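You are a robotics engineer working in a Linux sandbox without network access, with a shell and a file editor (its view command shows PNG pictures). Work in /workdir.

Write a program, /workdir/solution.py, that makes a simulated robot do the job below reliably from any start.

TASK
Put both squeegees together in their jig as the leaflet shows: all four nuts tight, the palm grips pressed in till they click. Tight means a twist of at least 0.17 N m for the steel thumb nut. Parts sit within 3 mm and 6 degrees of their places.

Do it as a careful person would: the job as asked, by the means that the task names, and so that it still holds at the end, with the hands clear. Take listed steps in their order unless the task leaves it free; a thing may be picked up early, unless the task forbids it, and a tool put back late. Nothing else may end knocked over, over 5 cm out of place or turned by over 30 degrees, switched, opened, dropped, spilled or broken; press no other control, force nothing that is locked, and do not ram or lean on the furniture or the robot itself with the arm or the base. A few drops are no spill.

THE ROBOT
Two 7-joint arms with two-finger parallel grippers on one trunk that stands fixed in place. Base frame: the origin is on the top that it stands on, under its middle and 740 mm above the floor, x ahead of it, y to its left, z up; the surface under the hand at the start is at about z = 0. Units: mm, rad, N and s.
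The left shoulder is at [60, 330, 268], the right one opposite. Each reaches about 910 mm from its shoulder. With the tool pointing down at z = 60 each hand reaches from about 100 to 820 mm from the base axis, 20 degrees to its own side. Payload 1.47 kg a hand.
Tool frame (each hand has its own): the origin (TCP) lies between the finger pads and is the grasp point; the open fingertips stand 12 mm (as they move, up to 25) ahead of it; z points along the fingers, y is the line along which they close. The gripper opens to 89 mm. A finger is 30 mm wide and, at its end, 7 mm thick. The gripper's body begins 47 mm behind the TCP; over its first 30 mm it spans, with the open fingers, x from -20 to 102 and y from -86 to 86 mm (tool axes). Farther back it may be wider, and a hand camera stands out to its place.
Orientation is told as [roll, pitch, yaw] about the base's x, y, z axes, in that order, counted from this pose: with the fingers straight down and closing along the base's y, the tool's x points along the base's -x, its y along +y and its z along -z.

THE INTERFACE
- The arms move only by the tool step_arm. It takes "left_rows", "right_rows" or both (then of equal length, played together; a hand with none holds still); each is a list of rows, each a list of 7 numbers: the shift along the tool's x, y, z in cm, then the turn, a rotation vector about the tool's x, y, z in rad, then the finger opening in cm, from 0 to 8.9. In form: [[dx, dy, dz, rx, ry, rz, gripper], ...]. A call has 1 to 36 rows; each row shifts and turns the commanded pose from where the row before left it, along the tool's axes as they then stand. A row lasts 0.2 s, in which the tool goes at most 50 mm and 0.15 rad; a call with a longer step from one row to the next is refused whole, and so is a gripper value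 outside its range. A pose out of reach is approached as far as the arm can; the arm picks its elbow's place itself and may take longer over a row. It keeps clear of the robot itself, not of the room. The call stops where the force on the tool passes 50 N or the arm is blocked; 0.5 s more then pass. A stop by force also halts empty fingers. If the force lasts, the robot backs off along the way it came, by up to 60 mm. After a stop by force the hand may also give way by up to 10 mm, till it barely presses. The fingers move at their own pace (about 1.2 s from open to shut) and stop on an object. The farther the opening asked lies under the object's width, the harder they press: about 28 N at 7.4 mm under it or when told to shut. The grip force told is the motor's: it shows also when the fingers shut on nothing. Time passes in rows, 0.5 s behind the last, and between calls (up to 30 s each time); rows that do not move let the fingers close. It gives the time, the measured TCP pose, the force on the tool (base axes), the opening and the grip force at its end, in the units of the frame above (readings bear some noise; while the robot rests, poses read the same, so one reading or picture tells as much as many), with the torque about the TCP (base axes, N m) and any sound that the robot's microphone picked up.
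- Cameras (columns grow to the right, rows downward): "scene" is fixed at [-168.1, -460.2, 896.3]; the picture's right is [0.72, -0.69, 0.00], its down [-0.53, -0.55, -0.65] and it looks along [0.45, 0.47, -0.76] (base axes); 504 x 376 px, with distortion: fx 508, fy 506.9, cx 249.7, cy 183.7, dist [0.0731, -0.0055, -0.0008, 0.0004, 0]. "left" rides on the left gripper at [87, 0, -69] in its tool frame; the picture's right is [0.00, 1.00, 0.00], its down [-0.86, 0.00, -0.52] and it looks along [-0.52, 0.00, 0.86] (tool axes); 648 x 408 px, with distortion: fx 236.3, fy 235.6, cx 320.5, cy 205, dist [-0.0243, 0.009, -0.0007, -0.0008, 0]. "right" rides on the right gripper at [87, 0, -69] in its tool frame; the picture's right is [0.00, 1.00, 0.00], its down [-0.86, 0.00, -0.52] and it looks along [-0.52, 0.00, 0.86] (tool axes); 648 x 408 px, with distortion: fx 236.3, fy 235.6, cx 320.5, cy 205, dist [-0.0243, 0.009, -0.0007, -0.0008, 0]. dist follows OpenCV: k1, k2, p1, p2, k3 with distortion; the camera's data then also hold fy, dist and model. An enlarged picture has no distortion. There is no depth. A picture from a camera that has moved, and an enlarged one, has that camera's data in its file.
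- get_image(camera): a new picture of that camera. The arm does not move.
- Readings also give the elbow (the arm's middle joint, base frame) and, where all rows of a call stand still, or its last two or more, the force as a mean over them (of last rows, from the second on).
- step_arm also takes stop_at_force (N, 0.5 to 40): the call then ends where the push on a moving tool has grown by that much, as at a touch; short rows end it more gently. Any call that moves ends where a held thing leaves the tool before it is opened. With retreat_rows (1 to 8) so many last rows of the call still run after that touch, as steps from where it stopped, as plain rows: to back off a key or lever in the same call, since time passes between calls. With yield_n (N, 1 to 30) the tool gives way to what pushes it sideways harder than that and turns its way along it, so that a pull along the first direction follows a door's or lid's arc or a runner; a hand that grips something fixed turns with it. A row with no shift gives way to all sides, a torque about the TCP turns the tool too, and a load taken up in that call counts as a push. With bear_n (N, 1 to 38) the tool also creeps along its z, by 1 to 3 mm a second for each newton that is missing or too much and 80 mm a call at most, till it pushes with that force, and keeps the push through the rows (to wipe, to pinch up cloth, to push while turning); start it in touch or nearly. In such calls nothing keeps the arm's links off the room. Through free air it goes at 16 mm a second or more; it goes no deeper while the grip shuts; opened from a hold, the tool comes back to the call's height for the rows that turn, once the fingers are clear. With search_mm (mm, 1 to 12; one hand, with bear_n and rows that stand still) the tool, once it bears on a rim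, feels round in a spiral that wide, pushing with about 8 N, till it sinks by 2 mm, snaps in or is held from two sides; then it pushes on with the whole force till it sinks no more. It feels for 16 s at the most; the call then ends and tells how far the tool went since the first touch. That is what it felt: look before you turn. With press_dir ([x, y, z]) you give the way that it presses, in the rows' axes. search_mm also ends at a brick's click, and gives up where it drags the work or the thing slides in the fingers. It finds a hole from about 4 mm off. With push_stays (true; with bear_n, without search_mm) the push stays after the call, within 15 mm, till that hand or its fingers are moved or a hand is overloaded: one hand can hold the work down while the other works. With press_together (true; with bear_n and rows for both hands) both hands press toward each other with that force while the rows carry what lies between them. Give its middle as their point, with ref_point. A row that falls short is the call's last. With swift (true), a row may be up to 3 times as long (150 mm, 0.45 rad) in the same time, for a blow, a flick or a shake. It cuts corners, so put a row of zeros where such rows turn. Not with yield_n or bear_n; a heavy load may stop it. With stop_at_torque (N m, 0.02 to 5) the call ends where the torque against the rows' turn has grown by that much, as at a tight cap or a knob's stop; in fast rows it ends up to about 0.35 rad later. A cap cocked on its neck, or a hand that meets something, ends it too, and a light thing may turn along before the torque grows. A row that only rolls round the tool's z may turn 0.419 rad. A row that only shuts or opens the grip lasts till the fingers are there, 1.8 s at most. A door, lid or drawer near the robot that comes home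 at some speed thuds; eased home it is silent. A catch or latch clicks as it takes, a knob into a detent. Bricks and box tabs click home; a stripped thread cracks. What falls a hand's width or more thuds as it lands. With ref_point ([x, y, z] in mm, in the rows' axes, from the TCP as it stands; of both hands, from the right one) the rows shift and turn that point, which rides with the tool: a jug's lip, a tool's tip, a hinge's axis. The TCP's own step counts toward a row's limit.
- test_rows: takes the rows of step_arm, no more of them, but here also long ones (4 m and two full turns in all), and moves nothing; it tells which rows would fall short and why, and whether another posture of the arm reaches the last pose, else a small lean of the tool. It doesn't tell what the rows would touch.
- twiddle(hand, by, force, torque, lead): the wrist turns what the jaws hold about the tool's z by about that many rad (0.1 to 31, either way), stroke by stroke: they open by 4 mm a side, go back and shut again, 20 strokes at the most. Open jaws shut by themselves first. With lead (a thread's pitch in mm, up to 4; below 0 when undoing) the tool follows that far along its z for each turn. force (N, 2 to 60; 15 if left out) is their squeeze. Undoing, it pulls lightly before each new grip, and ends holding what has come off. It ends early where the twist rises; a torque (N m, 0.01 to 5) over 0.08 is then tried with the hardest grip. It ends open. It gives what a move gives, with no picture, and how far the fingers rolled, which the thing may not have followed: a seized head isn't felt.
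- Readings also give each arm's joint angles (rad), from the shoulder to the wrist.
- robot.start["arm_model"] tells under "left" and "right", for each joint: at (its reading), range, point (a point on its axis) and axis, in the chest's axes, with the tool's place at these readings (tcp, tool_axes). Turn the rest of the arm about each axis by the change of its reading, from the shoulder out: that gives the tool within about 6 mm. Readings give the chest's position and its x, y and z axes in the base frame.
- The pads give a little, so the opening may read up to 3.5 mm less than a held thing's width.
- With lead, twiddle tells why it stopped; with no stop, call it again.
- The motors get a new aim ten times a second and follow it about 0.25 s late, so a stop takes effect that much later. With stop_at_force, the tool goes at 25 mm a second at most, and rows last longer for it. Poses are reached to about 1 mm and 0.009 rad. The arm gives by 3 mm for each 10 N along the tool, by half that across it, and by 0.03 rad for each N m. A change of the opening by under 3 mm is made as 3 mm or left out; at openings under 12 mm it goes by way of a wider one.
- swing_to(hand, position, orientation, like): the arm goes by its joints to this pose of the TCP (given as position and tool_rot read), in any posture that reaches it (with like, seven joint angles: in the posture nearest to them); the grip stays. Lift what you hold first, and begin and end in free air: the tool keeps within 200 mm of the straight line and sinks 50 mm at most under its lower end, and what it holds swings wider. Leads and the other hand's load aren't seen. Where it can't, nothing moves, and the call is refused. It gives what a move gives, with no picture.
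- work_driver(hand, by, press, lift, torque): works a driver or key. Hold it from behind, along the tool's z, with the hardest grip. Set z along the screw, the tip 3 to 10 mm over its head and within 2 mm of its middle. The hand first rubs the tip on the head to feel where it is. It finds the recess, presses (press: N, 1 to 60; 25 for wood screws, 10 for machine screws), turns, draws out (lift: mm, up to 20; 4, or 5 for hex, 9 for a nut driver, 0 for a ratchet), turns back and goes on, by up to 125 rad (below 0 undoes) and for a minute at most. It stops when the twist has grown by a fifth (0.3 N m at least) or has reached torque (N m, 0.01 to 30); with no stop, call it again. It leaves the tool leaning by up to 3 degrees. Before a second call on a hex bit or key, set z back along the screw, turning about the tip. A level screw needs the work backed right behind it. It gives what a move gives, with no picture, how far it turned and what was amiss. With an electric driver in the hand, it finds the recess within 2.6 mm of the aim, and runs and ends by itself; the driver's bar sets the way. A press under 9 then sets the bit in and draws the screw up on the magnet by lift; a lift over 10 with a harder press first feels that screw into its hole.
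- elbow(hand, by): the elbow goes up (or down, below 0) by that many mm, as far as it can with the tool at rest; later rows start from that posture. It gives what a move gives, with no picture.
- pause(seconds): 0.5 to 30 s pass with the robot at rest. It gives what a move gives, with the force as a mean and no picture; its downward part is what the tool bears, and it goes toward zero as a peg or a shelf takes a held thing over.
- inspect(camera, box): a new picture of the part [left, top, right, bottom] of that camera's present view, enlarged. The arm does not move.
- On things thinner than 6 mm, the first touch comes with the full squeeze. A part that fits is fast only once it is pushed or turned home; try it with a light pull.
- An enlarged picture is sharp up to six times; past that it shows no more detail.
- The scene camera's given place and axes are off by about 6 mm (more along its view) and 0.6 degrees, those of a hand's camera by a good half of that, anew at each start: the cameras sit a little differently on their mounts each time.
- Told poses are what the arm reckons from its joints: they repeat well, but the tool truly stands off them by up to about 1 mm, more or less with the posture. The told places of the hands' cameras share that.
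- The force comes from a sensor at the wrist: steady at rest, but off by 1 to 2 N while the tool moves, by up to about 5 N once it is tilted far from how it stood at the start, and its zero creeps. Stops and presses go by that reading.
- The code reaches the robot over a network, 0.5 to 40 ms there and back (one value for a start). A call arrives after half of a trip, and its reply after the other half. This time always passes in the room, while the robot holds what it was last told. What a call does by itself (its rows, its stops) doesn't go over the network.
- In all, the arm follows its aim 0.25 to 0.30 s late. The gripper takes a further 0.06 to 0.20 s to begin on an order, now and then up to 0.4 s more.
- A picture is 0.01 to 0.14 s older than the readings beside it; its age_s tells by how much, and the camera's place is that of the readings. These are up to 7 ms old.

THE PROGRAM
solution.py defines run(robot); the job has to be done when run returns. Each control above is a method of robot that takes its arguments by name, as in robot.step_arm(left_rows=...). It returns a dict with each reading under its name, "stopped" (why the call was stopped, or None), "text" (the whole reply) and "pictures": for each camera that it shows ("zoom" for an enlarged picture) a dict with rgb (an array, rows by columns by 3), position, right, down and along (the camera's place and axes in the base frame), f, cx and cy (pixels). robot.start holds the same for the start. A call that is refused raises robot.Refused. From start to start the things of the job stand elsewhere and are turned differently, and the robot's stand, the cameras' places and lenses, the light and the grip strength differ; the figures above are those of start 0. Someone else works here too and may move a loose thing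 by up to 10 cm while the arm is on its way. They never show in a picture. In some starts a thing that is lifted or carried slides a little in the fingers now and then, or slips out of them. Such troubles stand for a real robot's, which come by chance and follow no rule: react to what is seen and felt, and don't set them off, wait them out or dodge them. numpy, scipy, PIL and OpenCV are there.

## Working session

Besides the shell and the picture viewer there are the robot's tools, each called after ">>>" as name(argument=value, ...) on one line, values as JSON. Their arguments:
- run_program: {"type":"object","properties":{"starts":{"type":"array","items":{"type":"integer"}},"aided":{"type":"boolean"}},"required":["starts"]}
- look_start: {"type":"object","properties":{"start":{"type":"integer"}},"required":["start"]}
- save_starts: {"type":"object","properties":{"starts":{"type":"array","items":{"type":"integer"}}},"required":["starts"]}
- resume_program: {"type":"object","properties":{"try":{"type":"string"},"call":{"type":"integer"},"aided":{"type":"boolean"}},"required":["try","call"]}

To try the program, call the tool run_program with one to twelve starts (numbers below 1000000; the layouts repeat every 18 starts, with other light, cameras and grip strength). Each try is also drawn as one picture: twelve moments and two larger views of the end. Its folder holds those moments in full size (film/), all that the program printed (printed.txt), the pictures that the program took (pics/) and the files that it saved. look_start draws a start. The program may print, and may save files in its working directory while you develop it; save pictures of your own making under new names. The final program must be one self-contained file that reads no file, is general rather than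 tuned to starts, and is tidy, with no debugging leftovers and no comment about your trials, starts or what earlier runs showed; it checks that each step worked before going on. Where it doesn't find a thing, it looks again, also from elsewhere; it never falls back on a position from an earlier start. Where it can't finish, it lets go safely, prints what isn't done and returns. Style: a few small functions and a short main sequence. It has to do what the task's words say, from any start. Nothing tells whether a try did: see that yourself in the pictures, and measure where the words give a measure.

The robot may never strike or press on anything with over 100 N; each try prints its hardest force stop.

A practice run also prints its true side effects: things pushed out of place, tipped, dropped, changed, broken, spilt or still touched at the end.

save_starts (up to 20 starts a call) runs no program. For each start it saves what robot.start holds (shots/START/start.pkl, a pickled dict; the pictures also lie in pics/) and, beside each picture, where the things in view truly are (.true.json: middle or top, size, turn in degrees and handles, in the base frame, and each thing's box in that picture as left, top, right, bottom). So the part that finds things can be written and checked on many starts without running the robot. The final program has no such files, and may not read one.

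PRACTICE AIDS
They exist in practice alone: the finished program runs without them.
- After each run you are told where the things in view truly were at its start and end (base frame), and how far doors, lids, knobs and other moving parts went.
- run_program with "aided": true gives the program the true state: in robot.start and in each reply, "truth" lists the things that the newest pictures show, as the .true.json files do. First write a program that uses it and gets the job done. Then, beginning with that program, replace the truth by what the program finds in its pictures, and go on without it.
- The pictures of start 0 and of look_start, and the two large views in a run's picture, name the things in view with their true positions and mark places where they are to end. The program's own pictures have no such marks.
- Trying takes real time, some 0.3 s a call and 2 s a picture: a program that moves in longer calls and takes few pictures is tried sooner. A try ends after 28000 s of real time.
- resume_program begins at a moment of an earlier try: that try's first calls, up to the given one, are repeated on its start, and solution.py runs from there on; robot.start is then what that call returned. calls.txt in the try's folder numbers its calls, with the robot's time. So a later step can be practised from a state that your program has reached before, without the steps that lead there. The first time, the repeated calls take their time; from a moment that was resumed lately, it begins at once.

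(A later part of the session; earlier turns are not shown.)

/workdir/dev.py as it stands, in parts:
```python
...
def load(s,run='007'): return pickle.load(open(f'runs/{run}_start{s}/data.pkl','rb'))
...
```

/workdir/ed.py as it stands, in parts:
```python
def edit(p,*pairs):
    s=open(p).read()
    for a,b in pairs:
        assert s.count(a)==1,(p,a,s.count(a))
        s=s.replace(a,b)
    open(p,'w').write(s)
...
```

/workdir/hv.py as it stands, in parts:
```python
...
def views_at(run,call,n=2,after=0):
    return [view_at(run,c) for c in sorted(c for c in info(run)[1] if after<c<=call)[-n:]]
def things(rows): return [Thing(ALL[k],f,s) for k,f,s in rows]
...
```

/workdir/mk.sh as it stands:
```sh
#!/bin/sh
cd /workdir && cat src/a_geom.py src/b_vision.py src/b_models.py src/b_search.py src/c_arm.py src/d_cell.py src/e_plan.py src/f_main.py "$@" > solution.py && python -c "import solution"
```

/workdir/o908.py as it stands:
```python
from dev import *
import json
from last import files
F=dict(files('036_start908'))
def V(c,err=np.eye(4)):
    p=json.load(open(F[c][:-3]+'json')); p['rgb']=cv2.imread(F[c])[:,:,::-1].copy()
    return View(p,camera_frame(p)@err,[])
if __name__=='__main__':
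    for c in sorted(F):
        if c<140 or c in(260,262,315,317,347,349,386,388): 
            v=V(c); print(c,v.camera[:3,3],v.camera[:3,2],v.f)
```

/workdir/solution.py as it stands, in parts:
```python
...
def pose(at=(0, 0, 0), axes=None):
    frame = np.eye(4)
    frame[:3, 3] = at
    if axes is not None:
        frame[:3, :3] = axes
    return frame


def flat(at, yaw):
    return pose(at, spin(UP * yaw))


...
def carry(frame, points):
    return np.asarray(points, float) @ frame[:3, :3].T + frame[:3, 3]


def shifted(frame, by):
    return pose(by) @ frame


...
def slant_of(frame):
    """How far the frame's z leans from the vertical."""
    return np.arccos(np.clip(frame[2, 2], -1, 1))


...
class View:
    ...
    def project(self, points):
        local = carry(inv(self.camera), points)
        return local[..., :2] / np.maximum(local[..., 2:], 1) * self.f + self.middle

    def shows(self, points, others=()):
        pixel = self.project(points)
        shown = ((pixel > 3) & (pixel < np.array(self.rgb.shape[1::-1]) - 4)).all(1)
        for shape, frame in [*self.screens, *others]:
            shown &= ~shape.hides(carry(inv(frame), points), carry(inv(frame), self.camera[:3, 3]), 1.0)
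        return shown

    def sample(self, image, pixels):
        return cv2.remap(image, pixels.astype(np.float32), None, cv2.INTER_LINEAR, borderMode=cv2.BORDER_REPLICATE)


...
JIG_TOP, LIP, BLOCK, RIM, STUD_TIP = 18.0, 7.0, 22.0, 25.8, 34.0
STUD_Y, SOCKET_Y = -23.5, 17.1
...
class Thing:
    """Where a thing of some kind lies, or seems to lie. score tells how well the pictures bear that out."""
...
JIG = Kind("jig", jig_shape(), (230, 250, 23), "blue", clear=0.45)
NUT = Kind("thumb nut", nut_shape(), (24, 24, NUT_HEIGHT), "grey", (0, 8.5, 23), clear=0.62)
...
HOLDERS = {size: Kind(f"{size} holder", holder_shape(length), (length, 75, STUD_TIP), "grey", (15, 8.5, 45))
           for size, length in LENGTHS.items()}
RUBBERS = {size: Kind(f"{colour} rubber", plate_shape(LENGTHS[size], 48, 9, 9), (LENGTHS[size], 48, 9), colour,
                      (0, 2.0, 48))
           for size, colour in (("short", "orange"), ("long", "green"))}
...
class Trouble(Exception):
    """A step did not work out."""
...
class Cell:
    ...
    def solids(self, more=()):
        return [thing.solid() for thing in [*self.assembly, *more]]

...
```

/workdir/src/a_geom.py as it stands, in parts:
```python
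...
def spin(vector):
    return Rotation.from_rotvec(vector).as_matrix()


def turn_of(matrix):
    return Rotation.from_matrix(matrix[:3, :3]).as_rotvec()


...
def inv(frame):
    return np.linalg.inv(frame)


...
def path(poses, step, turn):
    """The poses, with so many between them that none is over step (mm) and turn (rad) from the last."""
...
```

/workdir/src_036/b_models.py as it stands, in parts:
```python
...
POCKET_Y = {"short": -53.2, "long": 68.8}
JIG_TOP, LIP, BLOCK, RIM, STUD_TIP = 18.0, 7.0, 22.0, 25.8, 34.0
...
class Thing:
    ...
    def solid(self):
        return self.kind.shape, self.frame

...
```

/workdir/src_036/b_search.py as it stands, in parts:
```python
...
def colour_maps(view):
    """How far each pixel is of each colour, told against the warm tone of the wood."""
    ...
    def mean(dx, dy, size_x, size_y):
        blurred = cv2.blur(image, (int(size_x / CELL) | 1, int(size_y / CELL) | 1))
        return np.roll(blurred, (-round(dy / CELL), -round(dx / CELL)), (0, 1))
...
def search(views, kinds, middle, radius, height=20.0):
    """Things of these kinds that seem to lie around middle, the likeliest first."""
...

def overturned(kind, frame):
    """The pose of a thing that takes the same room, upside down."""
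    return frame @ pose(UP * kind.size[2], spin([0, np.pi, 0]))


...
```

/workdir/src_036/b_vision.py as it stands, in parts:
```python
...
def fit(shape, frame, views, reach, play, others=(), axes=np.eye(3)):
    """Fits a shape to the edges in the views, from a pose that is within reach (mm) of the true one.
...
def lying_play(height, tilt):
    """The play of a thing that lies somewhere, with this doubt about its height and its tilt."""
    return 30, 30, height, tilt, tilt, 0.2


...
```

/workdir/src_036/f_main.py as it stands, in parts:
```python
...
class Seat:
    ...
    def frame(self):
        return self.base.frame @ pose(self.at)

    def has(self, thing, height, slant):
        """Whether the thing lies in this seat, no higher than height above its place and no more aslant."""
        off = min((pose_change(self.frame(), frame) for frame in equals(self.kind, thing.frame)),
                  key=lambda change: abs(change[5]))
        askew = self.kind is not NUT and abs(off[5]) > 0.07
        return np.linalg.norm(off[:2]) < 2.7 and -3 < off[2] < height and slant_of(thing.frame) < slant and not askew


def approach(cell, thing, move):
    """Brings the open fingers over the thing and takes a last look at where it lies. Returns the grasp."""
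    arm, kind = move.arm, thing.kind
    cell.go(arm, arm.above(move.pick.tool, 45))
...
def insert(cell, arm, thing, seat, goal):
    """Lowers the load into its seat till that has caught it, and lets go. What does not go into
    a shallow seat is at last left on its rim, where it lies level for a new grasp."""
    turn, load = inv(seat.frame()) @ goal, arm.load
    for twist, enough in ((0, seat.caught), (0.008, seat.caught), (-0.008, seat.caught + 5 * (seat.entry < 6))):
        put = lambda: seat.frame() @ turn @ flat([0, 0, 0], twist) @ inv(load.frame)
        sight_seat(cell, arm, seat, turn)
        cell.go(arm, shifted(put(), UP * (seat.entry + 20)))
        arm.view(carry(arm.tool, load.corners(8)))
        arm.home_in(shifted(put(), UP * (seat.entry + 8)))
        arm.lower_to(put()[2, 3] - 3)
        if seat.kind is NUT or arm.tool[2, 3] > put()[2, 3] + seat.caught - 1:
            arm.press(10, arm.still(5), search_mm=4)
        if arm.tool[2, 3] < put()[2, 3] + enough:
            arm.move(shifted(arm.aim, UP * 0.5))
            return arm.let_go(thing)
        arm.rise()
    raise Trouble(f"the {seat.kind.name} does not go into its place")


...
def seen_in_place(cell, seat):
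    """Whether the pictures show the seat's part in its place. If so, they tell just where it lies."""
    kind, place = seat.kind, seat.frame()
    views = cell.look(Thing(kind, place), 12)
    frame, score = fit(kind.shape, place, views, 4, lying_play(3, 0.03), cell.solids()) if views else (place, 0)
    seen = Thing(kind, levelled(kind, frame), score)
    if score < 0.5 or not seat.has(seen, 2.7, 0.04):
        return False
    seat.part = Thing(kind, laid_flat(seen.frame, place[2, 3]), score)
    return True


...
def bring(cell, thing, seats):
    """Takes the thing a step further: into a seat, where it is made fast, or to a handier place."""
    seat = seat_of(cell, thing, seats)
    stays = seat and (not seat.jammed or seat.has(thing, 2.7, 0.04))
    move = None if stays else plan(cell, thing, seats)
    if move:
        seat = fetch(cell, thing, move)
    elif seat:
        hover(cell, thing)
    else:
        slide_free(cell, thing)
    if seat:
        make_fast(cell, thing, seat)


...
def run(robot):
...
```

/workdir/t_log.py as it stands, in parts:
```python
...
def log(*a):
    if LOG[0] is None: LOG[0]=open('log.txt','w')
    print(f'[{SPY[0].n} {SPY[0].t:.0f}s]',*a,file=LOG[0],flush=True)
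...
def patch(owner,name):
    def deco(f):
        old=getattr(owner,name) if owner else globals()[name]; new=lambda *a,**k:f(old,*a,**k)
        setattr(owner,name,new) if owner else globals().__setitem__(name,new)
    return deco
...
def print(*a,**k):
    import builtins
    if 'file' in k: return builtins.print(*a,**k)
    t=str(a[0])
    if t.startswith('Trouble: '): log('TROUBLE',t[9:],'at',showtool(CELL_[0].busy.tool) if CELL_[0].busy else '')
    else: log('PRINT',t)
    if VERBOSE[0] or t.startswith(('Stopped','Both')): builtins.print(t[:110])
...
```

```bash
cd /workdir && python - <<'E'
from ed import *
edit('src/f_main.py',
('''        return np.linalg.norm(off[:2]) < 2.7 and -3 < off[2] < height and slant_of(thing.frame) < slant and not askew
''','''        return np.linalg.norm(off[:2]) < 2.7 and -3 < off[2] < height and slant_of(thing.frame) < slant and not askew

    def is_home(self, thing):
        """Whether the thing is right down in this seat. A holder with one end on the pocket's wall hardly slants."""
        return self.has(thing, 2.7, 0.01 if self.base.kind is JIG else 0.04)
'''),
("        if seat.kind is NUT or arm.tool[2, 3] > put()[2, 3] + seat.caught - 1:",
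 "        if seat.kind is NUT or seat.jammed or arm.tool[2, 3] > put()[2, 3] + seat.caught - 1:"),
('''    if score < 0.5 or not seat.has(seen, 2.7, 0.04):
        return False
''','''    if not (seat.is_home(seen) and (score > 0.5 or all_coloured(seen, views, cell.solids()))):
        return False
'''),
("    stays = seat and (not seat.jammed or seat.has(thing, 2.7, 0.04))","    stays = seat and (not seat.jammed or seat.is_home(thing))"))
edit('src/b_search.py',
('''def overturned(kind, frame):
''','''def all_coloured(thing, views, others):
    """Whether the thing is a rubber whose colour shows all over its top. That tells more than blurred edges do."""
    kind = thing.kind
    top = carry(thing.frame, np.mgrid[-0.46:0.46:24j, -0.42:0.42:8j, 1:1:1j].reshape(3, -1).T * kind.size)
    shares = [share for view in views if kind in RUBBERS.values()
              for share in view.sample(colour_maps(view)[kind.colour], view.project(top[None]))[0, view.shows(top, others)]]
    return len(shares) > len(top) and np.mean(shares) > 0.95


def overturned(kind, frame):
'''))
edit('src/b_search.py',
('''    shares = [share for view in views if kind in RUBBERS.values()
              for share in view.sample(colour_maps(view)[kind.colour], view.project(top[None]))[0, view.shows(top, others)]]
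    return len(shares) > len(top) and np.mean(shares) > 0.95
''','''    shares = []
    for view in views:
        shares.extend(view.sample(colour_maps(view)[kind.colour], view.project(top[None]))[0, view.shows(top, others)])
    return kind in RUBBERS.values() and len(shares) > len(top) and np.mean(shares) > 0.95
'''))
E
cat > t_ride.py <<'E'
import os
RIDE=[2.6,-2.6,3.2,-3.2,2.0,-2.0][int(os.getcwd().split('start')[-1])%6] if 'start' in os.getcwd() else 0
@patch(None,'insert')
def _(old,cell,arm,thing,seat,goal):
    if seat.base.kind is not JIG: return old(cell,arm,thing,seat,goal)
    at=seat.at; seat.at=(at[0]+RIDE,*at[1:]); goal=shifted(goal,seat.base.frame[:3,0]*RIDE); caught=seat.caught
    log('RIDE',RIDE,'jammed',seat.jammed)
    if seat.part is None: seat.caught=7
    try: old(cell,arm,thing,seat,goal)
    finally: seat.at=at; seat.caught=caught
@patch(None,'fill')
def _(old,cell,*seats):
    if seats[0].kind.colour=='orange': raise Trouble('the test ends here')
    old(cell,*seats)
E
./mk.sh && python lint.py; cat > chk4.py <<'E'
from o908 import *
EL,ER=pickle.load(open('e908.pkl','rb')); H,K=HOLDERS['long'],RUBBERS['long']
h=flat([189.5,-66,18],np.radians(83.3))
for cs,E in (((260,262),ER),((315,317),EL),((386,388),ER)):
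    vs=[V(c,E) for c in cs]; t=Thing(K,h@pose([0,STUD_Y-9,LIP]))
    print(all_coloured(t,vs,[(H.shape,h)]),all_coloured(Thing(K,t.frame@flat([0,-9,0],0.15)),vs,[(H.shape,h)]),all_coloured(t,[],[]),all_coloured(Thing(NUT,h),vs,[]))
E
python chk4.py; ./mk.sh t_log.py t_ride.py
```

```text
unused local box along
unused local seen_from side
unused local fit loose
unused local misses error
unused local misses place
unused local identify points
unused local novelty tangents
unused local novelty shown
unused local sweep total
unused local climb sizes
unused local likely_turns yaws
unused local likely_turns pitches
unused local mirage core
unused local mirage dark
unused local roughly coarse
unused local roughly reach
unused local roughly turns
unused local roughly grain
unused local gap middles
unused local survey x
unused local survey y
unused local look distance
unused local look step
unused local locate alike
unused local correct others
unused local small_holds width
unused local small_holds rest
unused local exact_holds y
unused local exact_holds height
unused local exact_holds width
unused local plan places
unused local free_shifts holds
unused local slides merit
unused local slides worn
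undefined set() unused {'plate_shape', 'holder_shape'}
unused methods []
long lines [] lines 1805
True False False False
True False False False
True False False False
```

>>> run_program(starts=[0,1,2,3,4,5])

```text
start 0: the program ran to its end; ended at 672 s after 382 calls; force stops 0; side effects: none; picture: runs/037_start0/film.png
truly, at the start (base frame, mm): squeegee jig middle [370.0, -20.0, 12.0], turned -90.0 degrees; long squeegee holder middle [513.0, 352.0, 25.0], turned 69.0 degrees; green squeegee rubber middle [389.0, -315.0, 20.0], turned -90.0 degrees; long clamp strip middle [314.0, 275.0, 19.0], turned -90.0 degrees; short squeegee holder middle [488.0, -315.0, 25.0], turned -90.0 degrees; orange squeegee rubber middle [389.0, 275.0, 20.0], turned -90.0 degrees; short clamp strip middle [314.0, -315.0, 19.0], turned -90.0 degrees; steel thumb nut middle [151.0, 229.0, 9.0], turned -22.0 degrees; steel thumb nut middle [233.0, 362.0, 17.0], turned -22.0 degrees; palm grip middle [234.0, 147.0, 16.0], turned 144.0 degrees; steel thumb nut middle [250.0, -360.0, 17.0], turned -90.0 degrees; steel thumb nut middle [243.0, -459.0, 17.0], turned 104.0 degrees; palm grip middle [250.0, -245.0, 16.0], turned -90.0 degrees; squeegees parts board middle [380.0, -315.0, 8.0], turned -90.0 degrees; squeegees parts board middle [380.0, 275.0, 8.0], turned -90.0 degrees; leaflet middle [662.0, -47.0, 133.0], turned -89.0 degrees
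truly, at the end (base frame, mm): squeegee jig middle [370.0, -20.0, 12.0], turned -90.0 degrees; long squeegee holder middle [440.0, -20.0, 35.0], turned -90.0 degrees; green squeegee rubber middle [407.0, -19.0, 30.0], turned -90.0 degrees; long clamp strip middle [314.0, 275.0, 19.0], turned -90.0 degrees; short squeegee holder middle [318.0, -20.0, 35.0], turned -90.0 degrees; orange squeegee rubber middle [389.0, 275.0, 20.0], turned -90.0 degrees; short clamp strip middle [314.0, -315.0, 19.0], turned -90.0 degrees; steel thumb nut middle [151.0, 229.0, 9.0], turned -22.0 degrees; steel thumb nut middle [233.0, 362.0, 17.0], turned -22.0 degrees; palm grip middle [234.0, 147.0, 16.0], turned 144.0 degrees; steel thumb nut middle [250.0, -360.0, 17.0], turned -90.0 degrees; steel thumb nut middle [243.0, -459.0, 17.0], turned 104.0 degrees; palm grip middle [250.0, -245.0, 16.0], turned -90.0 degrees
Stopped, since the test ends here. Not fitted: orange rubber, short clamp strip, long clamp strip, thumb nut,

start 1: the program ran to its end; ended at 532 s after 341 calls; force stops 0; side effects: none; picture: runs/037_start1/film.png
truly, at the start (base frame, mm): squeegee jig middle [370.0, 180.0, 12.0], turned -90.0 degrees; long squeegee holder middle [540.0, 504.0, 25.0], turned -143.0 degrees; green squeegee rubber middle [389.0, -115.0, 20.0], turned -90.0 degrees; long clamp strip middle [314.0, 475.0, 19.0], turned -90.0 degrees; short squeegee holder middle [514.0, -215.0, 25.0], turned -2.0 degrees; orange squeegee rubber middle [389.0, 475.0, 20.0], turned -90.0 degrees; short clamp strip middle [314.0, -115.0, 19.0], turned -90.0 degrees; steel thumb nut middle [252.0, 586.0, 17.0], turned -173.0 degrees; steel thumb nut middle [263.0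, 441.0, 17.0], turned 53.0 degrees; palm grip middle [183.0, 630.0, 13.0], turned 166.0 degrees; steel thumb nut middle [250.0, -160.0, 17.0], turned -90.0 degrees; steel thumb nut middle [61.0, -202.0, 9.0], turned -43.0 degrees; palm grip middle [261.0, -83.0, 16.0], turned 66.0 degrees; leaflet middle [660.0, 181.0, 133.0], turned -91.0 degrees; squeegees parts board middle [380.0, -115.0, 8.0], turned -90.0 degrees
truly, at the end (base frame, mm): squeegee jig middle [370.0, 180.0, 12.0], turned -90.0 degrees; long squeegee holder middle [440.0, 180.0, 35.0], turned -90.0 degrees; green squeegee rubber middle [407.0, 180.0, 30.0], turned -90.0 degrees; long clamp strip middle [314.0, 475.0, 19.0], turned -90.0 degrees; short squeegee holder middle [318.0, 180.0, 35.0], turned -90.0 degrees; orange squeegee rubber middle [389.0, 475.0, 20.0], turned -90.0 degrees; short clamp strip middle [314.0, -115.0, 19.0], turned -90.0 degrees; steel thumb nut middle [252.0, 586.0, 17.0], turned -173.0 degrees; steel thumb nut middle [263.0, 441.0, 17.0], turned 53.0 degrees; palm grip middle [183.0, 630.0, 13.0], turned 166.0 degrees; steel thumb nut middle [250.0, -160.0, 17.0], turned -90.0 degrees; steel thumb nut middle [61.0, -202.0, 9.0], turned -43.0 degrees; palm grip middle [261.0, -83.0, 16.0], turned 66.0 degrees; squeegees parts board middle [380.0, 475.0, 8.0], turned -90.0 degrees
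Stopped, since the test ends here. Not fitted: orange rubber, short clamp strip, long clamp strip, thumb nut,

start 2: the program ran to its end; ended at 622 s after 372 calls; force stops 0; side effects: none; picture: runs/037_start2/film.png
truly, at the start (base frame, mm): squeegee jig middle [370.0, -120.0, 12.0], turned -90.0 degrees; long squeegee holder middle [564.0, 241.0, 24.0], turned 121.0 degrees; green squeegee rubber middle [389.0, -415.0, 20.0], turned -90.0 degrees; long clamp strip middle [314.0, 175.0, 19.0], turned -90.0 degrees; short squeegee holder middle [514.0, -542.0, 25.0], turned 68.0 degrees; orange squeegee rubber middle [389.0, 175.0, 20.0], turned -90.0 degrees; short clamp strip middle [314.0, -415.0, 19.0], turned -90.0 degrees; palm grip middle [242.0, 57.0, 16.0], turned 8.0 degrees; steel thumb nut middle [255.0, -426.0, 17.0], turned 169.0 degrees; steel thumb nut middle [266.0, -578.0, 11.0], turned 0.0 degrees; palm grip middle [250.0, -345.0, 16.0], turned -90.0 degrees; leaflet middle [655.0, -120.0, 133.0], turned -90.0 degrees; squeegees parts board middle [380.0, 175.0, 8.0], turned -90.0 degrees; squeegees parts board middle [380.0, -415.0, 8.0], turned -90.0 degrees
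truly, at the end (base frame, mm): squeegee jig middle [370.0, -120.0, 12.0], turned -90.0 degrees; long squeegee holder middle [440.0, -120.0, 35.0], turned -90.0 degrees; green squeegee rubber middle [408.0, -120.0, 30.0], turned -90.0 degrees; long clamp strip middle [314.0, 175.0, 19.0], turned -90.0 degrees; short squeegee holder middle [318.0, -120.0, 35.0], turned -90.0 degrees; orange squeegee rubber middle [389.0, 175.0, 20.0], turned -90.0 degrees; short clamp strip middle [314.0, -415.0, 19.0], turned -90.0 degrees; palm grip middle [242.0, 57.0, 16.0], turned 8.0 degrees; steel thumb nut middle [255.0, -426.0, 17.0], turned 169.0 degrees; steel thumb nut middle [266.0, -578.0, 11.0], turned 0.0 degrees; palm grip middle [250.0, -345.0, 16.0], turned -90.0 degrees; squeegees parts board middle [380.0, -415.0, 8.0], turned -90.0 degrees
Stopped, since the test ends here. Not fitted: orange rubber, short clamp strip, long clamp strip, thumb nut,

start 3: the program ran to its end; ended at 521 s after 336 calls; force stops 0; side effects: none; picture: runs/037_start3/film.png
truly, at the start (base frame, mm): squeegee jig middle [370.0, -120.0, 12.0], turned -90.0 degrees; long squeegee holder middle [532.0, 241.0, 25.0], turned 24.0 degrees; green squeegee rubber middle [389.0, -415.0, 20.0], turned -90.0 degrees; long clamp strip middle [306.0, 170.0, 19.0], turned -91.0 degrees; short squeegee holder middle [541.0, -498.0, 25.0], turned -91.0 degrees; orange squeegee rubber middle [381.0, 169.0, 20.0], turned -91.0 degrees; short clamp strip middle [314.0, -415.0, 19.0], turned -90.0 degrees; steel thumb nut middle [214.0, 262.0, 17.0], turned 85.0 degrees; steel thumb nut middle [206.0, 169.0, 17.0], turned -64.0 degrees; palm grip middle [177.0,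 92.0, 8.0], turned -85.0 degrees; steel thumb nut middle [272.0, -461.0, 17.0], turned 177.0 degrees; steel thumb nut middle [217.0, -517.0, 17.0], turned 28.0 degrees; palm grip middle [255.0, -365.0, 16.0], turned 81.0 degrees; leaflet middle [655.0, -120.0, 133.0], turned -90.0 degrees; squeegees parts board middle [372.0, 170.0, 8.0], turned -91.0 degrees
truly, at the end (base frame, mm): squeegee jig middle [370.0, -120.0, 12.0], turned -90.0 degrees; long squeegee holder middle [440.0, -120.0, 35.0], turned -90.0 degrees; green squeegee rubber middle [408.0, -120.0, 30.0], turned -90.0 degrees; long clamp strip middle [306.0, 170.0, 19.0], turned -91.0 degrees; short squeegee holder middle [317.0, -120.0, 35.0], turned -90.0 degrees; orange squeegee rubber middle [381.0, 169.0, 20.0], turned -91.0 degrees; short clamp strip middle [314.0, -415.0, 19.0], turned -90.0 degrees; steel thumb nut middle [214.0, 262.0, 17.0], turned 85.0 degrees; steel thumb nut middle [206.0, 169.0, 17.0], turned -64.0 degrees; palm grip middle [177.0, 92.0, 8.0], turned -85.0 degrees; steel thumb nut middle [272.0, -461.0, 17.0], turned 177.0 degrees; steel thumb nut middle [217.0, -517.0, 17.0], turned 28.0 degrees; palm grip middle [255.0, -365.0, 16.0], turned 81.0 degrees; squeegees parts board middle [380.0, -415.0, 8.0], turned -90.0 degrees
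Stopped, since the test ends here. Not fitted: orange rubber, short clamp strip, long clamp strip, thumb nut,

start 4: the program ran to its end; ended at 797 s after 505 calls; force stops 0; side effects: none; picture: runs/037_start4/film.png
truly, at the start (base frame, mm): squeegee jig middle [370.0, -70.0, 12.0], turned -90.0 degrees; long squeegee holder middle [553.0, 284.0, 25.0], turned -33.0 degrees; green squeegee rubber middle [389.0, -365.0, 20.0], turned -90.0 degrees; long clamp strip middle [314.0, 225.0, 19.0], turned -90.0 degrees; short squeegee holder middle [546.0, -443.0, 25.0], turned 6.0 degrees; orange squeegee rubber middle [389.0, 225.0, 20.0], turned -90.0 degrees; short clamp strip middle [314.0, -365.0, 19.0], turned -90.0 degrees; steel thumb nut middle [232.0, 342.0, 17.0], turned 62.0 degrees; steel thumb nut middle [114.0, 212.0, 9.0], turned -97.0 degrees; palm grip middle [204.0, 168.0, 15.0], turned 21.0 degrees; steel thumb nut middle [260.0, -371.0, 17.0], turned -115.0 degrees; steel thumb nut middle [234.0, -484.0, 17.0], turned -166.0 degrees; palm grip middle [250.0, -295.0, 16.0], turned -90.0 degrees; squeegees parts board middle [380.0, 225.0, 8.0], turned -90.0 degrees; squeegees parts board middle [380.0, -365.0, 8.0], turned -90.0 degrees; leaflet middle [661.0, -69.0, 133.0], turned -91.0 degrees
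truly, at the end (base frame, mm): squeegee jig middle [370.0, -70.0, 12.0], turned -90.0 degrees; long squeegee holder middle [440.0, -72.0, 38.0], turned -90.0 degrees; green squeegee rubber middle [408.0, -72.0, 32.0], turned -90.0 degrees; long clamp strip middle [314.0, 225.0, 19.0], turned -90.0 degrees; short squeegee holder middle [317.0, -69.0, 35.0], turned -90.0 degrees; orange squeegee rubber middle [389.0, 225.0, 20.0], turned -90.0 degrees; short clamp strip middle [314.0, -365.0, 19.0], turned -90.0 degrees; steel thumb nut middle [232.0, 342.0, 17.0], turned 62.0 degrees; steel thumb nut middle [114.0, 212.0, 9.0], turned -97.0 degrees; palm grip middle [204.0, 168.0, 15.0], turned 21.0 degrees; steel thumb nut middle [260.0, -371.0, 17.0], turned -115.0 degrees; steel thumb nut middle [234.0, -484.0, 17.0], turned -166.0 degrees; palm grip middle [250.0, -295.0, 16.0], turned -90.0 degrees; squeegees parts board middle [380.0, -365.0, 8.0], turned -90.0 degrees
Stopped, since the test ends here. Not fitted: orange rubber, short clamp strip, long clamp strip, thumb nut,

start 5: the program ran to its end; ended at 592 s after 386 calls; force stops 0; side effects: none; picture: runs/037_start5/film.png
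truly, at the start (base frame, mm): squeegee jig middle [370.0, -120.0, 12.0], turned -90.0 degrees; long squeegee holder middle [487.0, 175.0, 25.0], turned -90.0 degrees; green squeegee rubber middle [389.0, -415.0, 20.0], turned -90.0 degrees; long clamp strip middle [314.0, 175.0, 19.0], turned -90.0 degrees; short squeegee holder middle [501.0, -525.0, 25.0], turned 90.0 degrees; orange squeegee rubber middle [389.0, 175.0, 20.0], turned -90.0 degrees; short clamp strip middle [314.0, -415.0, 19.0], turned -90.0 degrees; steel thumb nut middle [126.0, 190.0, 9.0], turned 170.0 degrees; steel thumb nut middle [176.0, 205.0, 9.0], turned 155.0 degrees; palm grip middle [183.0, 88.0, 13.0], turned -11.0 degrees; steel thumb nut middle [250.0, -460.0, 17.0], turned -90.0 degrees; steel thumb nut middle [85.0, -498.0, 9.0], turned 3.0 degrees; palm grip middle [261.0, -369.0, 16.0], turned -87.0 degrees; leaflet middle [655.0, -120.0, 133.0], turned -90.0 degrees; squeegees parts board middle [380.0, 175.0, 8.0], turned -90.0 degrees
truly, at the end (base frame, mm): squeegee jig middle [370.0, -120.0, 12.0], turned -90.0 degrees; long squeegee holder middle [440.0, -120.0, 35.0], turned -90.0 degrees; green squeegee rubber middle [408.0, -120.0, 30.0], turned -90.0 degrees; long clamp strip middle [314.0, 175.0, 19.0], turned -90.0 degrees; short squeegee holder middle [317.0, -120.0, 35.0], turned -90.0 degrees; orange squeegee rubber middle [389.0, 175.0, 20.0], turned -90.0 degrees; short clamp strip middle [314.0, -415.0, 19.0], turned -90.0 degrees; steel thumb nut middle [126.0, 190.0, 9.0], turned 170.0 degrees; steel thumb nut middle [176.0, 205.0, 9.0], turned 155.0 degrees; palm grip middle [183.0, 88.0, 13.0], turned -11.0 degrees; steel thumb nut middle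 [250.0, -460.0, 17.0], turned -90.0 degrees; steel thumb nut middle [85.0, -498.0, 9.0], turned 3.0 degrees; palm grip middle [261.0, -369.0, 16.0], turned -87.0 degrees; squeegees parts board middle [380.0, -415.0, 8.0], turned -90.0 degrees
Stopped, since the test ends here. Not fitted: orange rubber, short clamp strip, long clamp strip, thumb nut,
```

```bash
cd /workdir && for s in 0 1 2 3 4 5; do echo "== $s"; grep -E "RIDE|check|pressed|TROUBLE|examine .*holder|base corr|~ step|FIND .*holder|lowered.*part" runs/037_start$s/log.txt | cut -c1-190 | sed 's/  */ /g' | head -$([ $s = 4 ] && echo 70 || echo 0); grep -E "check|TROUBLE" runs/037_start$s/log.txt | cut -c1-90 | sed 's/  */ /g' | head -$([ $s = 4 ] && echo 0 || echo 20); done
```

```text
== 0
[135 223s] TROUBLE the long holder slipped out of the fingers at [498.9 357.1 108.9] y-110
[175 302s] check False [ 2.3 -0.1 2. ]r[-0.5 -1.2 0.1] sc 0.75 
[175 302s] TROUBLE the long holder is not fast in its place at [469.1 -41.4 197. ] y137.3
[221 399s] check True [ 0.1 0.2 -0.6]r[-0.7 -0.2 0.1] sc 0.76 
[267 455s] check False [3.4 0. 2.4]r[-0.2 -1.6 0.4] sc 0.69 
[267 455s] TROUBLE the short holder is not fast in its place at [339.4 -79.8 145.1] y-129.
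[318 566s] check True [-0.4 0.5 -0. ]r[-0.3 -0. -0.2] sc 0.73 
[333 586s] TROUBLE the green rubber slipped out of the fingers at [ 389.3 -314.4 108.7] y
[380 667s] check True [-0.5 0.7 1. ]r[ 0.2 -0.3 0.3] sc 0.58 
== 1
[150 218s] check False [-2.9 0.8 2.3]r[-0.9 0.3 0.2] sc 0.72 
[150 218s] TROUBLE the long holder is not fast in its place at [461.3 158.7 193.8] y158.7 
[201 325s] check True [ 0.6 -0. -0.8]r[0.1 0.1 0.1] sc 0.66 
[241 378s] check False [-3.6 0.3 2.4]r[-0.4 1.2 -0.3] sc 0.68 
[241 378s] TROUBLE the short holder is not fast in its place at [346. 123.5 148.6] y-116.
[293 468s] check True [-0.1 0.4 0.4]r[ 0.5 0. -0.2] sc 0.71 
[339 528s] check True [-0. 0.5 -0.7]r[ 0.2 -0.2 -0.3] sc 0.73 
== 2
[151 226s] check False [ 3.8 -0. 1.7]r[-0.1 -1. -0.2] sc 0.76 
[151 226s] TROUBLE the long holder is not fast in its place at [ 469. -133.3 194.4] y130
[201 329s] check True [ 0.3 -0.2 0.4]r[-0. -0.2 0.1] sc 0.76 
[221 354s] TROUBLE the short holder slipped out of the fingers at [ 476.2 -494.7 107.9] y
[258 418s] check False [3.5 0.4 2.7]r[-0.2 -1.8 -0.2] sc 0.74 
[258 418s] TROUBLE the short holder is not fast in its place at [ 331.2 -168.8 146.6] y-1
[307 505s] check True [-0.2 0.3 -0.1]r[ 0.1 -0.1 -0.2] sc 0.70 
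[325 528s] TROUBLE the green rubber slipped out of the fingers at [ 371.3 -287.9 108. ] y
[370 618s] check True [-0.1 1.3 0.1]r[ 0.4 0.1 -0.2] sc 0.76 
== 3
[151 217s] check False [-3.9 0.4 1.8]r[-0.4 1.6 0.1] sc 0.73 
[151 217s] TROUBLE the long holder is not fast in its place at [ 469.9 -136.7 200.5] y129
[205 331s] check True [-1.1 0.2 -0.2]r[0.1 0. 0.3] sc 0.77 
[245 380s] check False [-3.3 -0. 1.9]r[-0.2 1.3 0.6] sc 0.75 
[245 380s] TROUBLE the short holder is not fast in its place at [ 332.1 -169.4 141.1] y-1
[291 460s] check True [0.6 0.3 0. ]r[-0.2 -0.1 -0. ] sc 0.76 
[334 516s] check True [-0.2 1. 0.2]r[ 0.1 0.1 -0.2] sc 0.76 
== 4
[115 168s] FIND long holder
[122 183s] examine long holder [552. 284. 24.] 0.67 left -> [551.8 283.8 7.9] y-32.3 lean[-0.6 4.8] sc 0.74 
[133 198s] RIDE 2.0 jammed False
[144 210s] lowered True over goal 5.5 part vs seat [ 1. -0.2 2.6]r[-0.2 -0.7 -0.3]
[152 219s] check True [ 2.8 -0.1 1.5]r[-0.4 -0.5 0.1] sc 0.73 
[152 219s] FIND short holder
[159 230s] examine short holder [ 548. -442. 24.] 0.78 right -> [ 546.4 -442.9 8.2] y5.5 sc 0.77 
[170 244s] RIDE 2.0 jammed False
[185 260s] lowered True over goal 8.1 part vs seat [0.6 0.5 5.1]r[ 0.2 -0.4 -0. ]
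[193 271s] check False [ 2.9 -0. 3. ]r[ 0.2 -1.7 0. ] sc 0.72 
[193 271s] TROUBLE the short holder is not fast in its place at [ 336.3 -118.1 148.1] y-134.7
[198 276s] FIND short holder
[203 286s] examine short holder [317. -72. 40.] 2.0 right -> [317.3 -72.6 20.6] y-89.9 lean[-2.2 -0. ] sc 0.94 
[208 313s] base corrected [-0. 0.4 -0. ]r[-0. 0. -0.] part [ 3. -0.3 3. ]r[ 0. -2.2 0.2] False
[220 328s] RIDE 2.0 jammed True
[231 339s] lowered True over goal 8.3 part vs seat [ 0.2 -0. 5.3]r[ 0. -0.3 -0.2]
[232 350s] ~ step_arm {'bear_n': 10, 'search_mm': 4} | the right went: [-1.0, 1.7, -4.5] / stopped in row 5 (right hand): SANK
[232 350s] pressed by [-0.6 2. -5.4] part vs seat [-1.9 -0.2 -0.3]r[ 0.8 -0. 0.2]
[240 359s] check True [-0.8 0. -0. ]r[ 0.3 -0.2 0.2] sc 0.66 
[267 390s] lowered True over goal 22.0 part vs seat [ 0.3 0.3 19. ]r[ 0.2 -0.4 -0.2]
[275 404s] ~ step_arm {'bear_n': 10} | 
[275 404s] pressed by [ 0.2 0.3 -0.2] z 61.0
[282 417s] ~ step_arm {'bear_n': 10} | 
[282 417s] pressed by [ 0. 0.1 -0.2] z 60.5
[290 425s] check False [-0.4 0.8 2.8]r[ 0.1 -1.3 -0.5] sc 0.68 
[290 425s] TROUBLE the green rubber is not fast in its place at [ 434.6 -109.5 188. ] y-143.2
[305 459s] base corrected [-0. 0.6 0. ]r[ 0. -0. -0.6] part [0. 0.6 3.6]r[ 0. -1.8 0.4] True
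[314 476s] ~ step_arm {'bear_n': 10} | 
[314 476s] pressed by [ 0. 0.3 -0.3] z 60.8
[321 488s] ~ step_arm {'bear_n': 10} | 
[321 488s] pressed by [ 0. 0.2 -0.2] z 60.4
[329 496s] check False [-0.2 0.3 2.9]r[-0.1 -1.2 0. ] sc 0.64 
[329 496s] TROUBLE the green rubber is not fast in its place at [ 434.1 -109.2 187.2] y-143.2
[344 533s] base corrected [-0.2 -0. 0. ]r[ 0. -0. -0.1] part [0.1 0.6 3.5]r[ 0. -1.3 0. ] True
[353 550s] ~ step_arm {'bear_n': 10} | 
[353 550s] pressed by [ 0.1 0.1 -0.2] z 61.1
[360 563s] ~ step_arm {'bear_n': 10} | 
[360 563s] pressed by [ 0.1 0.1 -0.2] z 60.6
[368 571s] check False [-0.1 0.5 2.7]r[ 0.1 -1.2 -0.1] sc 0.65 
[368 571s] TROUBLE the green rubber is not fast in its place at [ 435.1 -108.3 187.7] y-143.2
[383 606s] base corrected [-0.3 -0.2 -0. ]r[ 0. -0. 0.] part [0. 0.9 3.5]r[ 0. -1.5 0.1] True
[392 624s] ~ step_arm {'bear_n': 10} | 
[392 624s] pressed by [ 0. 0.2 -0.2] z 61.0
[399 636s] ~ step_arm {'bear_n': 10} | 
[399 636s] pressed by [ 0.2 0.2 -0.2] z 60.4
[407 644s] check False [-0.2 0.8 3. ]r[-0.2 -1.2 -0. ] sc 0.63 
[407 644s] TROUBLE the green rubber is not fast in its place at [ 434.9 -109.1 187.3] y-143.6
[451 702s] base corrected [0.3 0. 0. ]r[ 0. -0. -0.1] part [-0.7 0.7 2.7]r[ 0. -1.7 0.2] True
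[462 721s] ~ step_arm {'bear_n': 10} | 
[462 721s] pressed by [ 0.2 0.2 -0.3] z 60.8
[471 731s] check False [-0.2 0.7 3.1]r[-0.2 -1.1 -0. ] sc 0.63 
[471 731s] TROUBLE the green rubber is not fast in its place at [ 434.9 -108.9 188. ] y-143.4 lean[-0.1 0.3]
[486 767s] base corrected [-0.5 0.2 -0. ]r[ 0. -0. -0.] part [0. 0.5 3.5]r[ 0. -1.4 0.1] True
[495 784s] ~ step_arm {'bear_n': 10} | 
[495 784s] pressed by [ 0.1 0.1 -0.2] z 60.7
[503 792s] check True [-0.1 0.3 2.2]r[ 0.1 -1.2 0. ] sc 0.64 
== 5
[153 219s] check False [-2.5 0.6 2.9]r[-0.3 1.6 -0.2] sc 0.77 
[153 219s] TROUBLE the long holder is not fast in its place at [ 470.3 -137.3 200.5] y130
[203 316s] check True [0.1 0.5 0.1]r[-0.3 -0.1 0.2] sc 0.78 
[242 365s] check False [-2. 0.8 2.7]r[-0.2 1.5 -0.1] sc 0.74 
[242 365s] TROUBLE the short holder is not fast in its place at [ 333.2 -168.5 144.7] y-1
[290 443s] check False [-3.6 1.1 2.8]r[-0.3 1.6 0.1] sc 0.74 
[290 443s] TROUBLE the short holder is not fast in its place at [ 333.8 -168.3 144.8] y-1
[341 532s] check True [-0.4 0.6 0.5]r[-0.1 -0. -0.3] sc 0.77 
[384 588s] check True [-0.1 1. 0.6]r[-0.5 0. -0.1] sc 0.77 
```

```bash
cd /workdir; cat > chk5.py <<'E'
from hv import *
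from multiprocessing import Pool
def riding(K,side):
    L=K.size[0]; return pose([2*side,0,2.5],spin([0,-side*5/L,0]))
def measure(K,place,vs,others):
    out=[]
    v=lambda f,s: np.r_[(inv(place)@f)[[0,2],3],np.degrees(turn_of(inv(place)@f))[1],s]
    out.append(v(*fit(K.shape,place,vs,4,lying_play(3,0.03),others)))
    out.append(v(*fit(K.shape,place,vs,4,lying_play(3,0.1),others)))
    fs=[fit(K.shape,place@riding(K,s),vs,4,lying_play(3,0.03),others) for s in (-1,0,1) if s]+[fit(K.shape,place,vs,4,lying_play(3,0.03),others)]
    out.append(v(*max(fs,key=lambda f:f[1])))
    f=fit(K.shape,place,vs,4,lying_play(3,0.1),others)[0]
    out.append(v(*fit(K.shape,f,vs,2,lying_play(3,0.1),others)))
    return np.array(out)
def job(run):
    out=[]; kind=None
    if not os.path.exists(f'runs/{run}/views.pkl'): return out
    for l in open(f'runs/{run}/log.txt'):
        if 'FIND' in l: kind=l.split('FIND')[1].strip()
        m=re.match(r'\[(\d+) .*check (True|False) .* sc ([\d.]+)',l)
        if m and 'holder' in kind:
            c=int(m[1])
            try:
                st=pickle.load(open([f for f in sorted(glob.glob(f'runs/{run}/state*.pkl')) if int(f[-8:-4])>=c][0],'rb'))
                vs=views_at(run,c,2)
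            except Exception as e: continue
            A=things(st['assembly']); size=kind.split()[0]; K=HOLDERS[size]
            ride=run.startswith('037') and (m[2]=='False' or (run,c)==('037_start4',152))
            if not ride and m[2]=='False': continue
            out.append((run,size,ride,measure(K,A[0].frame@pose([0,POCKET_Y[size],JIG_TOP]),vs,[t.solid() for t in A if t.kind is not K])))
    return out
if __name__=='__main__':
    runs=sorted(d[5:] for d in glob.glob('runs/026_*')+glob.glob('runs/029_*')+glob.glob('runs/035_*')+glob.glob('runs/037_*'))
    with Pool(2) as p: R=sum(p.map(job,runs),[])
    pickle.dump(R,open('chk5.pkl','wb'))
    for k in ('long','short'):
        for i in range(4):
            P=np.array([r[3][i] for r in R if r[1]==k and not r[2]]); Q=np.array([r[3][i] for r in R if r[1]==k and r[2]])
            print(k,'ABCD'[i],len(P),'seated pitch mean',P[:,2].mean().round(2),'top',np.sort(np.abs(P[:,2]))[::-1][:4],'x top',np.sort(np.abs(P[:,0]))[::-1][:3],'| riding',Q[:,2],'x',Q[:,0])
E
time python chk5.py
```

```text
long A 41 seated pitch mean 0.12 top [0.68 0.6  0.51 0.41] x top [2.33 1.44 1.06] | riding [-1.2   0.31 -0.97  1.58 -0.48  1.64] x [ 2.29 -2.86  3.84 -3.88  2.83 -2.45]
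long B 41 seated pitch mean 0.11 top [1.21 0.76 0.7  0.67] x top [2.49 1.45 0.92] | riding [-1.42  1.36 -1.24  1.99 -0.85  1.77] x [ 2.27 -3.    3.67 -3.61  2.44 -2.44]
long C 41 seated pitch mean 0.0 top [1.69 1.41 1.12 0.82] x top [2.33 1.39 1.16] | riding [-1.44  0.31 -1.31  1.79 -1.12  1.71] x [ 2.28 -2.86  3.86 -3.57  2.25 -2.43]
long D 41 seated pitch mean 0.11 top [1.34 0.85 0.76 0.75] x top [2.56 1.46 0.86] | riding [-1.47  1.33 -1.28  1.99 -1.06  1.74] x [ 2.28 -2.99  3.79 -3.57  2.21 -2.42]
short A 42 seated pitch mean -0.12 top [0.55 0.44 0.42 0.39] x top [0.98 0.91 0.84] | riding [-1.61  1.17 -1.83  1.32 -1.66  1.53  1.59] x [ 3.35 -3.61  3.53 -3.32  2.95 -1.96 -3.61]
short B 42 seated pitch mean -0.15 top [0.68 0.57 0.54 0.52] x top [0.97 0.88 0.84] | riding [-2.18  1.87 -2.39  1.71 -2.35  1.87  1.93] x [ 3.14 -3.66  3.61 -3.22  3.03 -1.9  -3.56]
short C 42 seated pitch mean -0.05 top [1.   0.99 0.97 0.93] x top [1.18 1.07 0.98] | riding [-2.16  2.41 -1.83  1.92 -2.28  1.93  2.  ] x [ 3.15 -3.47  3.53 -3.26  2.99 -1.95 -3.58]
short D 42 seated pitch mean -0.14 top [0.89 0.63 0.61 0.55] x top [1.02 0.99 0.96] | riding [-2.23  2.44 -2.38  1.83 -2.32  1.91  1.99] x [ 3.13 -3.46  3.56 -3.25  2.98 -1.94 -3.58]
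real	2m51.966s
user	5m19.421s
sys	0m8.609s
```

```bash
cd /workdir && python - <<'E'
import pickle,numpy as np,glob,re
np.set_printoptions(precision=2,suppress=True,linewidth=170)
R=pickle.load(open('chk5.pkl','rb'))
for r in sorted([r for r in R if not r[2] and r[1]=='long'],key=lambda r:-abs(r[3][1][2]))[:5]: print(r[0],r[3][0],r[3][1],r[3][3])
for i in (0,1):
  for k in ('long','short'):
    T=lambda r:abs(r[3][i][0]-1.75*r[3][i][2])
    print('AB'[i],k,np.sort([T(r) for r in R if r[1]==k and not r[2]])[::-1][:5],np.sort([T(r) for r in R if r[1]==k and r[2]]))
print()
H=[]
for f in sorted(glob.glob('runs/0[23][0-9]_*/log.txt')):
    kind=''; r=f.split('/')[1]
    for l in open(f):
        if 'FIND' in l: kind=l
        if 'holder' in kind:
            m=re.search(r'lowered True.*part vs seat \[(.*?)\]',l)
            if m: z=float(m[1].split()[2]); H.append((r[:3],z))
            if 'pressed by' in l and r[:3]!='037': print(r,z,re.sub(' +',' ',l.strip())[:110])
print(np.sort([z for r,z in H if r=='037'])); print(np.percentile([z for r,z in H if r!='037' and z<2.5],[5,25,50,75,90,95,99]))
E
```

```text
035_start735 [-0.69 -2.37  0.68  0.71] [-0.2  -2.29  1.21  0.73] [-0.2  -2.51  1.34  0.73]
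029_start1 [ 0.41 -0.56 -0.1   0.67] [ 0.37  0.91 -0.76  0.71] [ 0.41  0.87 -0.75  0.7 ]
037_start1 [ 0.59 -0.79  0.12  0.66] [ 0.61  0.13 -0.7   0.7 ] [ 0.6   0.42 -0.85  0.71]
035_start731 [-0.39 -1.64  0.6   0.68] [-0.39 -1.7   0.67  0.68] [-0.47 -1.88  0.75  0.68]
035_start722 [-0.54 -0.74  0.51  0.71] [-0.56 -0.89  0.65  0.7 ] [-0.59 -1.07  0.72  0.7 ]
A long [2.73 1.87 1.44 1.43 1.13] [3.42 3.67 4.39 5.33 5.53 6.64]
A short [1.8  1.6  1.29 1.23 1.  ] [4.63 5.64 5.65 5.86 6.17 6.39 6.73]
B long [3.43 2.33 1.84 1.7  1.69] [3.92 4.76 5.38 5.54 5.83 7.08]
B short [2.04 1.63 1.4  1.34 1.12] [5.17 6.22 6.93 6.95 6.97 7.14 7.79]

026_start541 2.9 [143 250s] pressed by [-0.6 2. -4.4] part vs seat [-2. -0.2 -1.4]r[-0.5 -0.4 0.3]
026_start541 4.3 [184 318s] pressed by [ 0.2 -1. -5. ] part vs seat [ 0.2 0.2 -0.7]r[ 0.1 1. -0.9]
026_start548 4.5 [206 339s] pressed by [-1.1 0.5 -4.6] part vs seat [-0.2 1.1 0. ]r[-0.5 0.2 -0.3]
026_start549 4.8 [183 271s] pressed by [-1.3 -0.7 -4.5] part vs seat [ 1.1 -0.8 0.2]r[ 0.3 -0.5 0.3]
026_start553 4.2 [190 291s] pressed by [-1.5 0.9 -5.1] part vs seat [-0.2 -0.5 -0.9]r[ 0.2 -0.6 -0.3]
026_start557 3.8 [152 234s] pressed by [-0.5 -0.6 -5.4] part vs seat [-1.3 -1.1 -1.5]r[-0.3 1. 0.6]
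029_start14 5.4 [223 340s] pressed by [ 0.3 0.2 -5.1] part vs seat [-0.4 0.3 0.3]r[-0.1 -0.4 0.3]
029_start17 4.7 [150 216s] pressed by [ 0.9 0.6 -4. ] part vs seat [0.9 1.2 0.8]r[-0. -0.1 -0.4]
029_start8 4.1 [148 212s] pressed by [-1.3 1.3 -4.3] part vs seat [1.2 0.7 0. ]r[-0.7 -0.7 -0.7]
029_start9 4.7 [187 255s] pressed by [-0.8 -1.2 -4.2] part vs seat [ 0.9 -1.1 0.6]r[-0. 0.2 -0. ]
035_start721 4.3 [179 250s] pressed by [-0.3 -0.9 -3.2] part vs seat [ 0.7 -0.1 1.2]r[-0.2 0.2 -0.1]
035_start727 5.5 [149 242s] pressed by [-0.1 1.3 -5.1] part vs seat [-1.4 0. 0.3]r[0.1 2.4 0.5]
[2.6 2.7 3.  3.1 3.5 3.6 3.6 3.7 3.9 4.3 4.4 4.6 4.6 4.7 4.9 5.  5.  5.  5.1 5.1 5.2 5.3 5.4 5.7]
[0.3  0.6  0.8  1.05 1.4  1.8  2.4 ]
```

```bash
cd /workdir && python - <<'E'
from ed import *
edit('src/f_main.py',
('''        """Whether the thing is right down in this seat. A holder with one end on the pocket's wall hardly slants."""
        return self.has(thing, 2.7, 0.01 if self.base.kind is JIG else 0.04)
''','''        """Whether the thing is right down in this seat. A holder with one end on the pocket's wall hardly
        slants, so a hint of that is enough to have it taken out again."""
        return self.has(thing, 2.7, 0.01 if self.base.kind is JIG and self.jammed else 0.04)
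'''),
("        if seat.kind is NUT or seat.jammed or arm.tool[2, 3] > put()[2, 3] + seat.caught - 1:",
 "        if seat.kind is NUT or seat.base.kind is JIG or arm.tool[2, 3] > put()[2, 3] + seat.caught - 1:"))
E
cat > t_ride.py <<'E'
import os
RIDE=[0,0,0,0,0,0,0,0,1.8,-1.8,2.6,-2.6][int(os.getcwd().split('start')[-1])-6] if 'start' in os.getcwd() else 0
@patch(None,'insert')
def _(old,cell,arm,thing,seat,goal):
    at=seat.at; seat.at=(at[0]+RIDE,*at[1:]); goal=shifted(goal,seat.base.frame[:3,0]*RIDE)
    log('RIDE',RIDE,'jammed',seat.jammed)
    try: old(cell,arm,thing,seat,goal)
    finally: seat.at=at
@patch(None,'fill')
def _(old,cell,*seats):
    if seats[0].kind.colour=='green': raise Trouble('the test ends here')
    old(cell,*seats)
def not_done(cell): return ''
E
./mk.sh t_log.py t_ride.py
```

```text
(no output)
```

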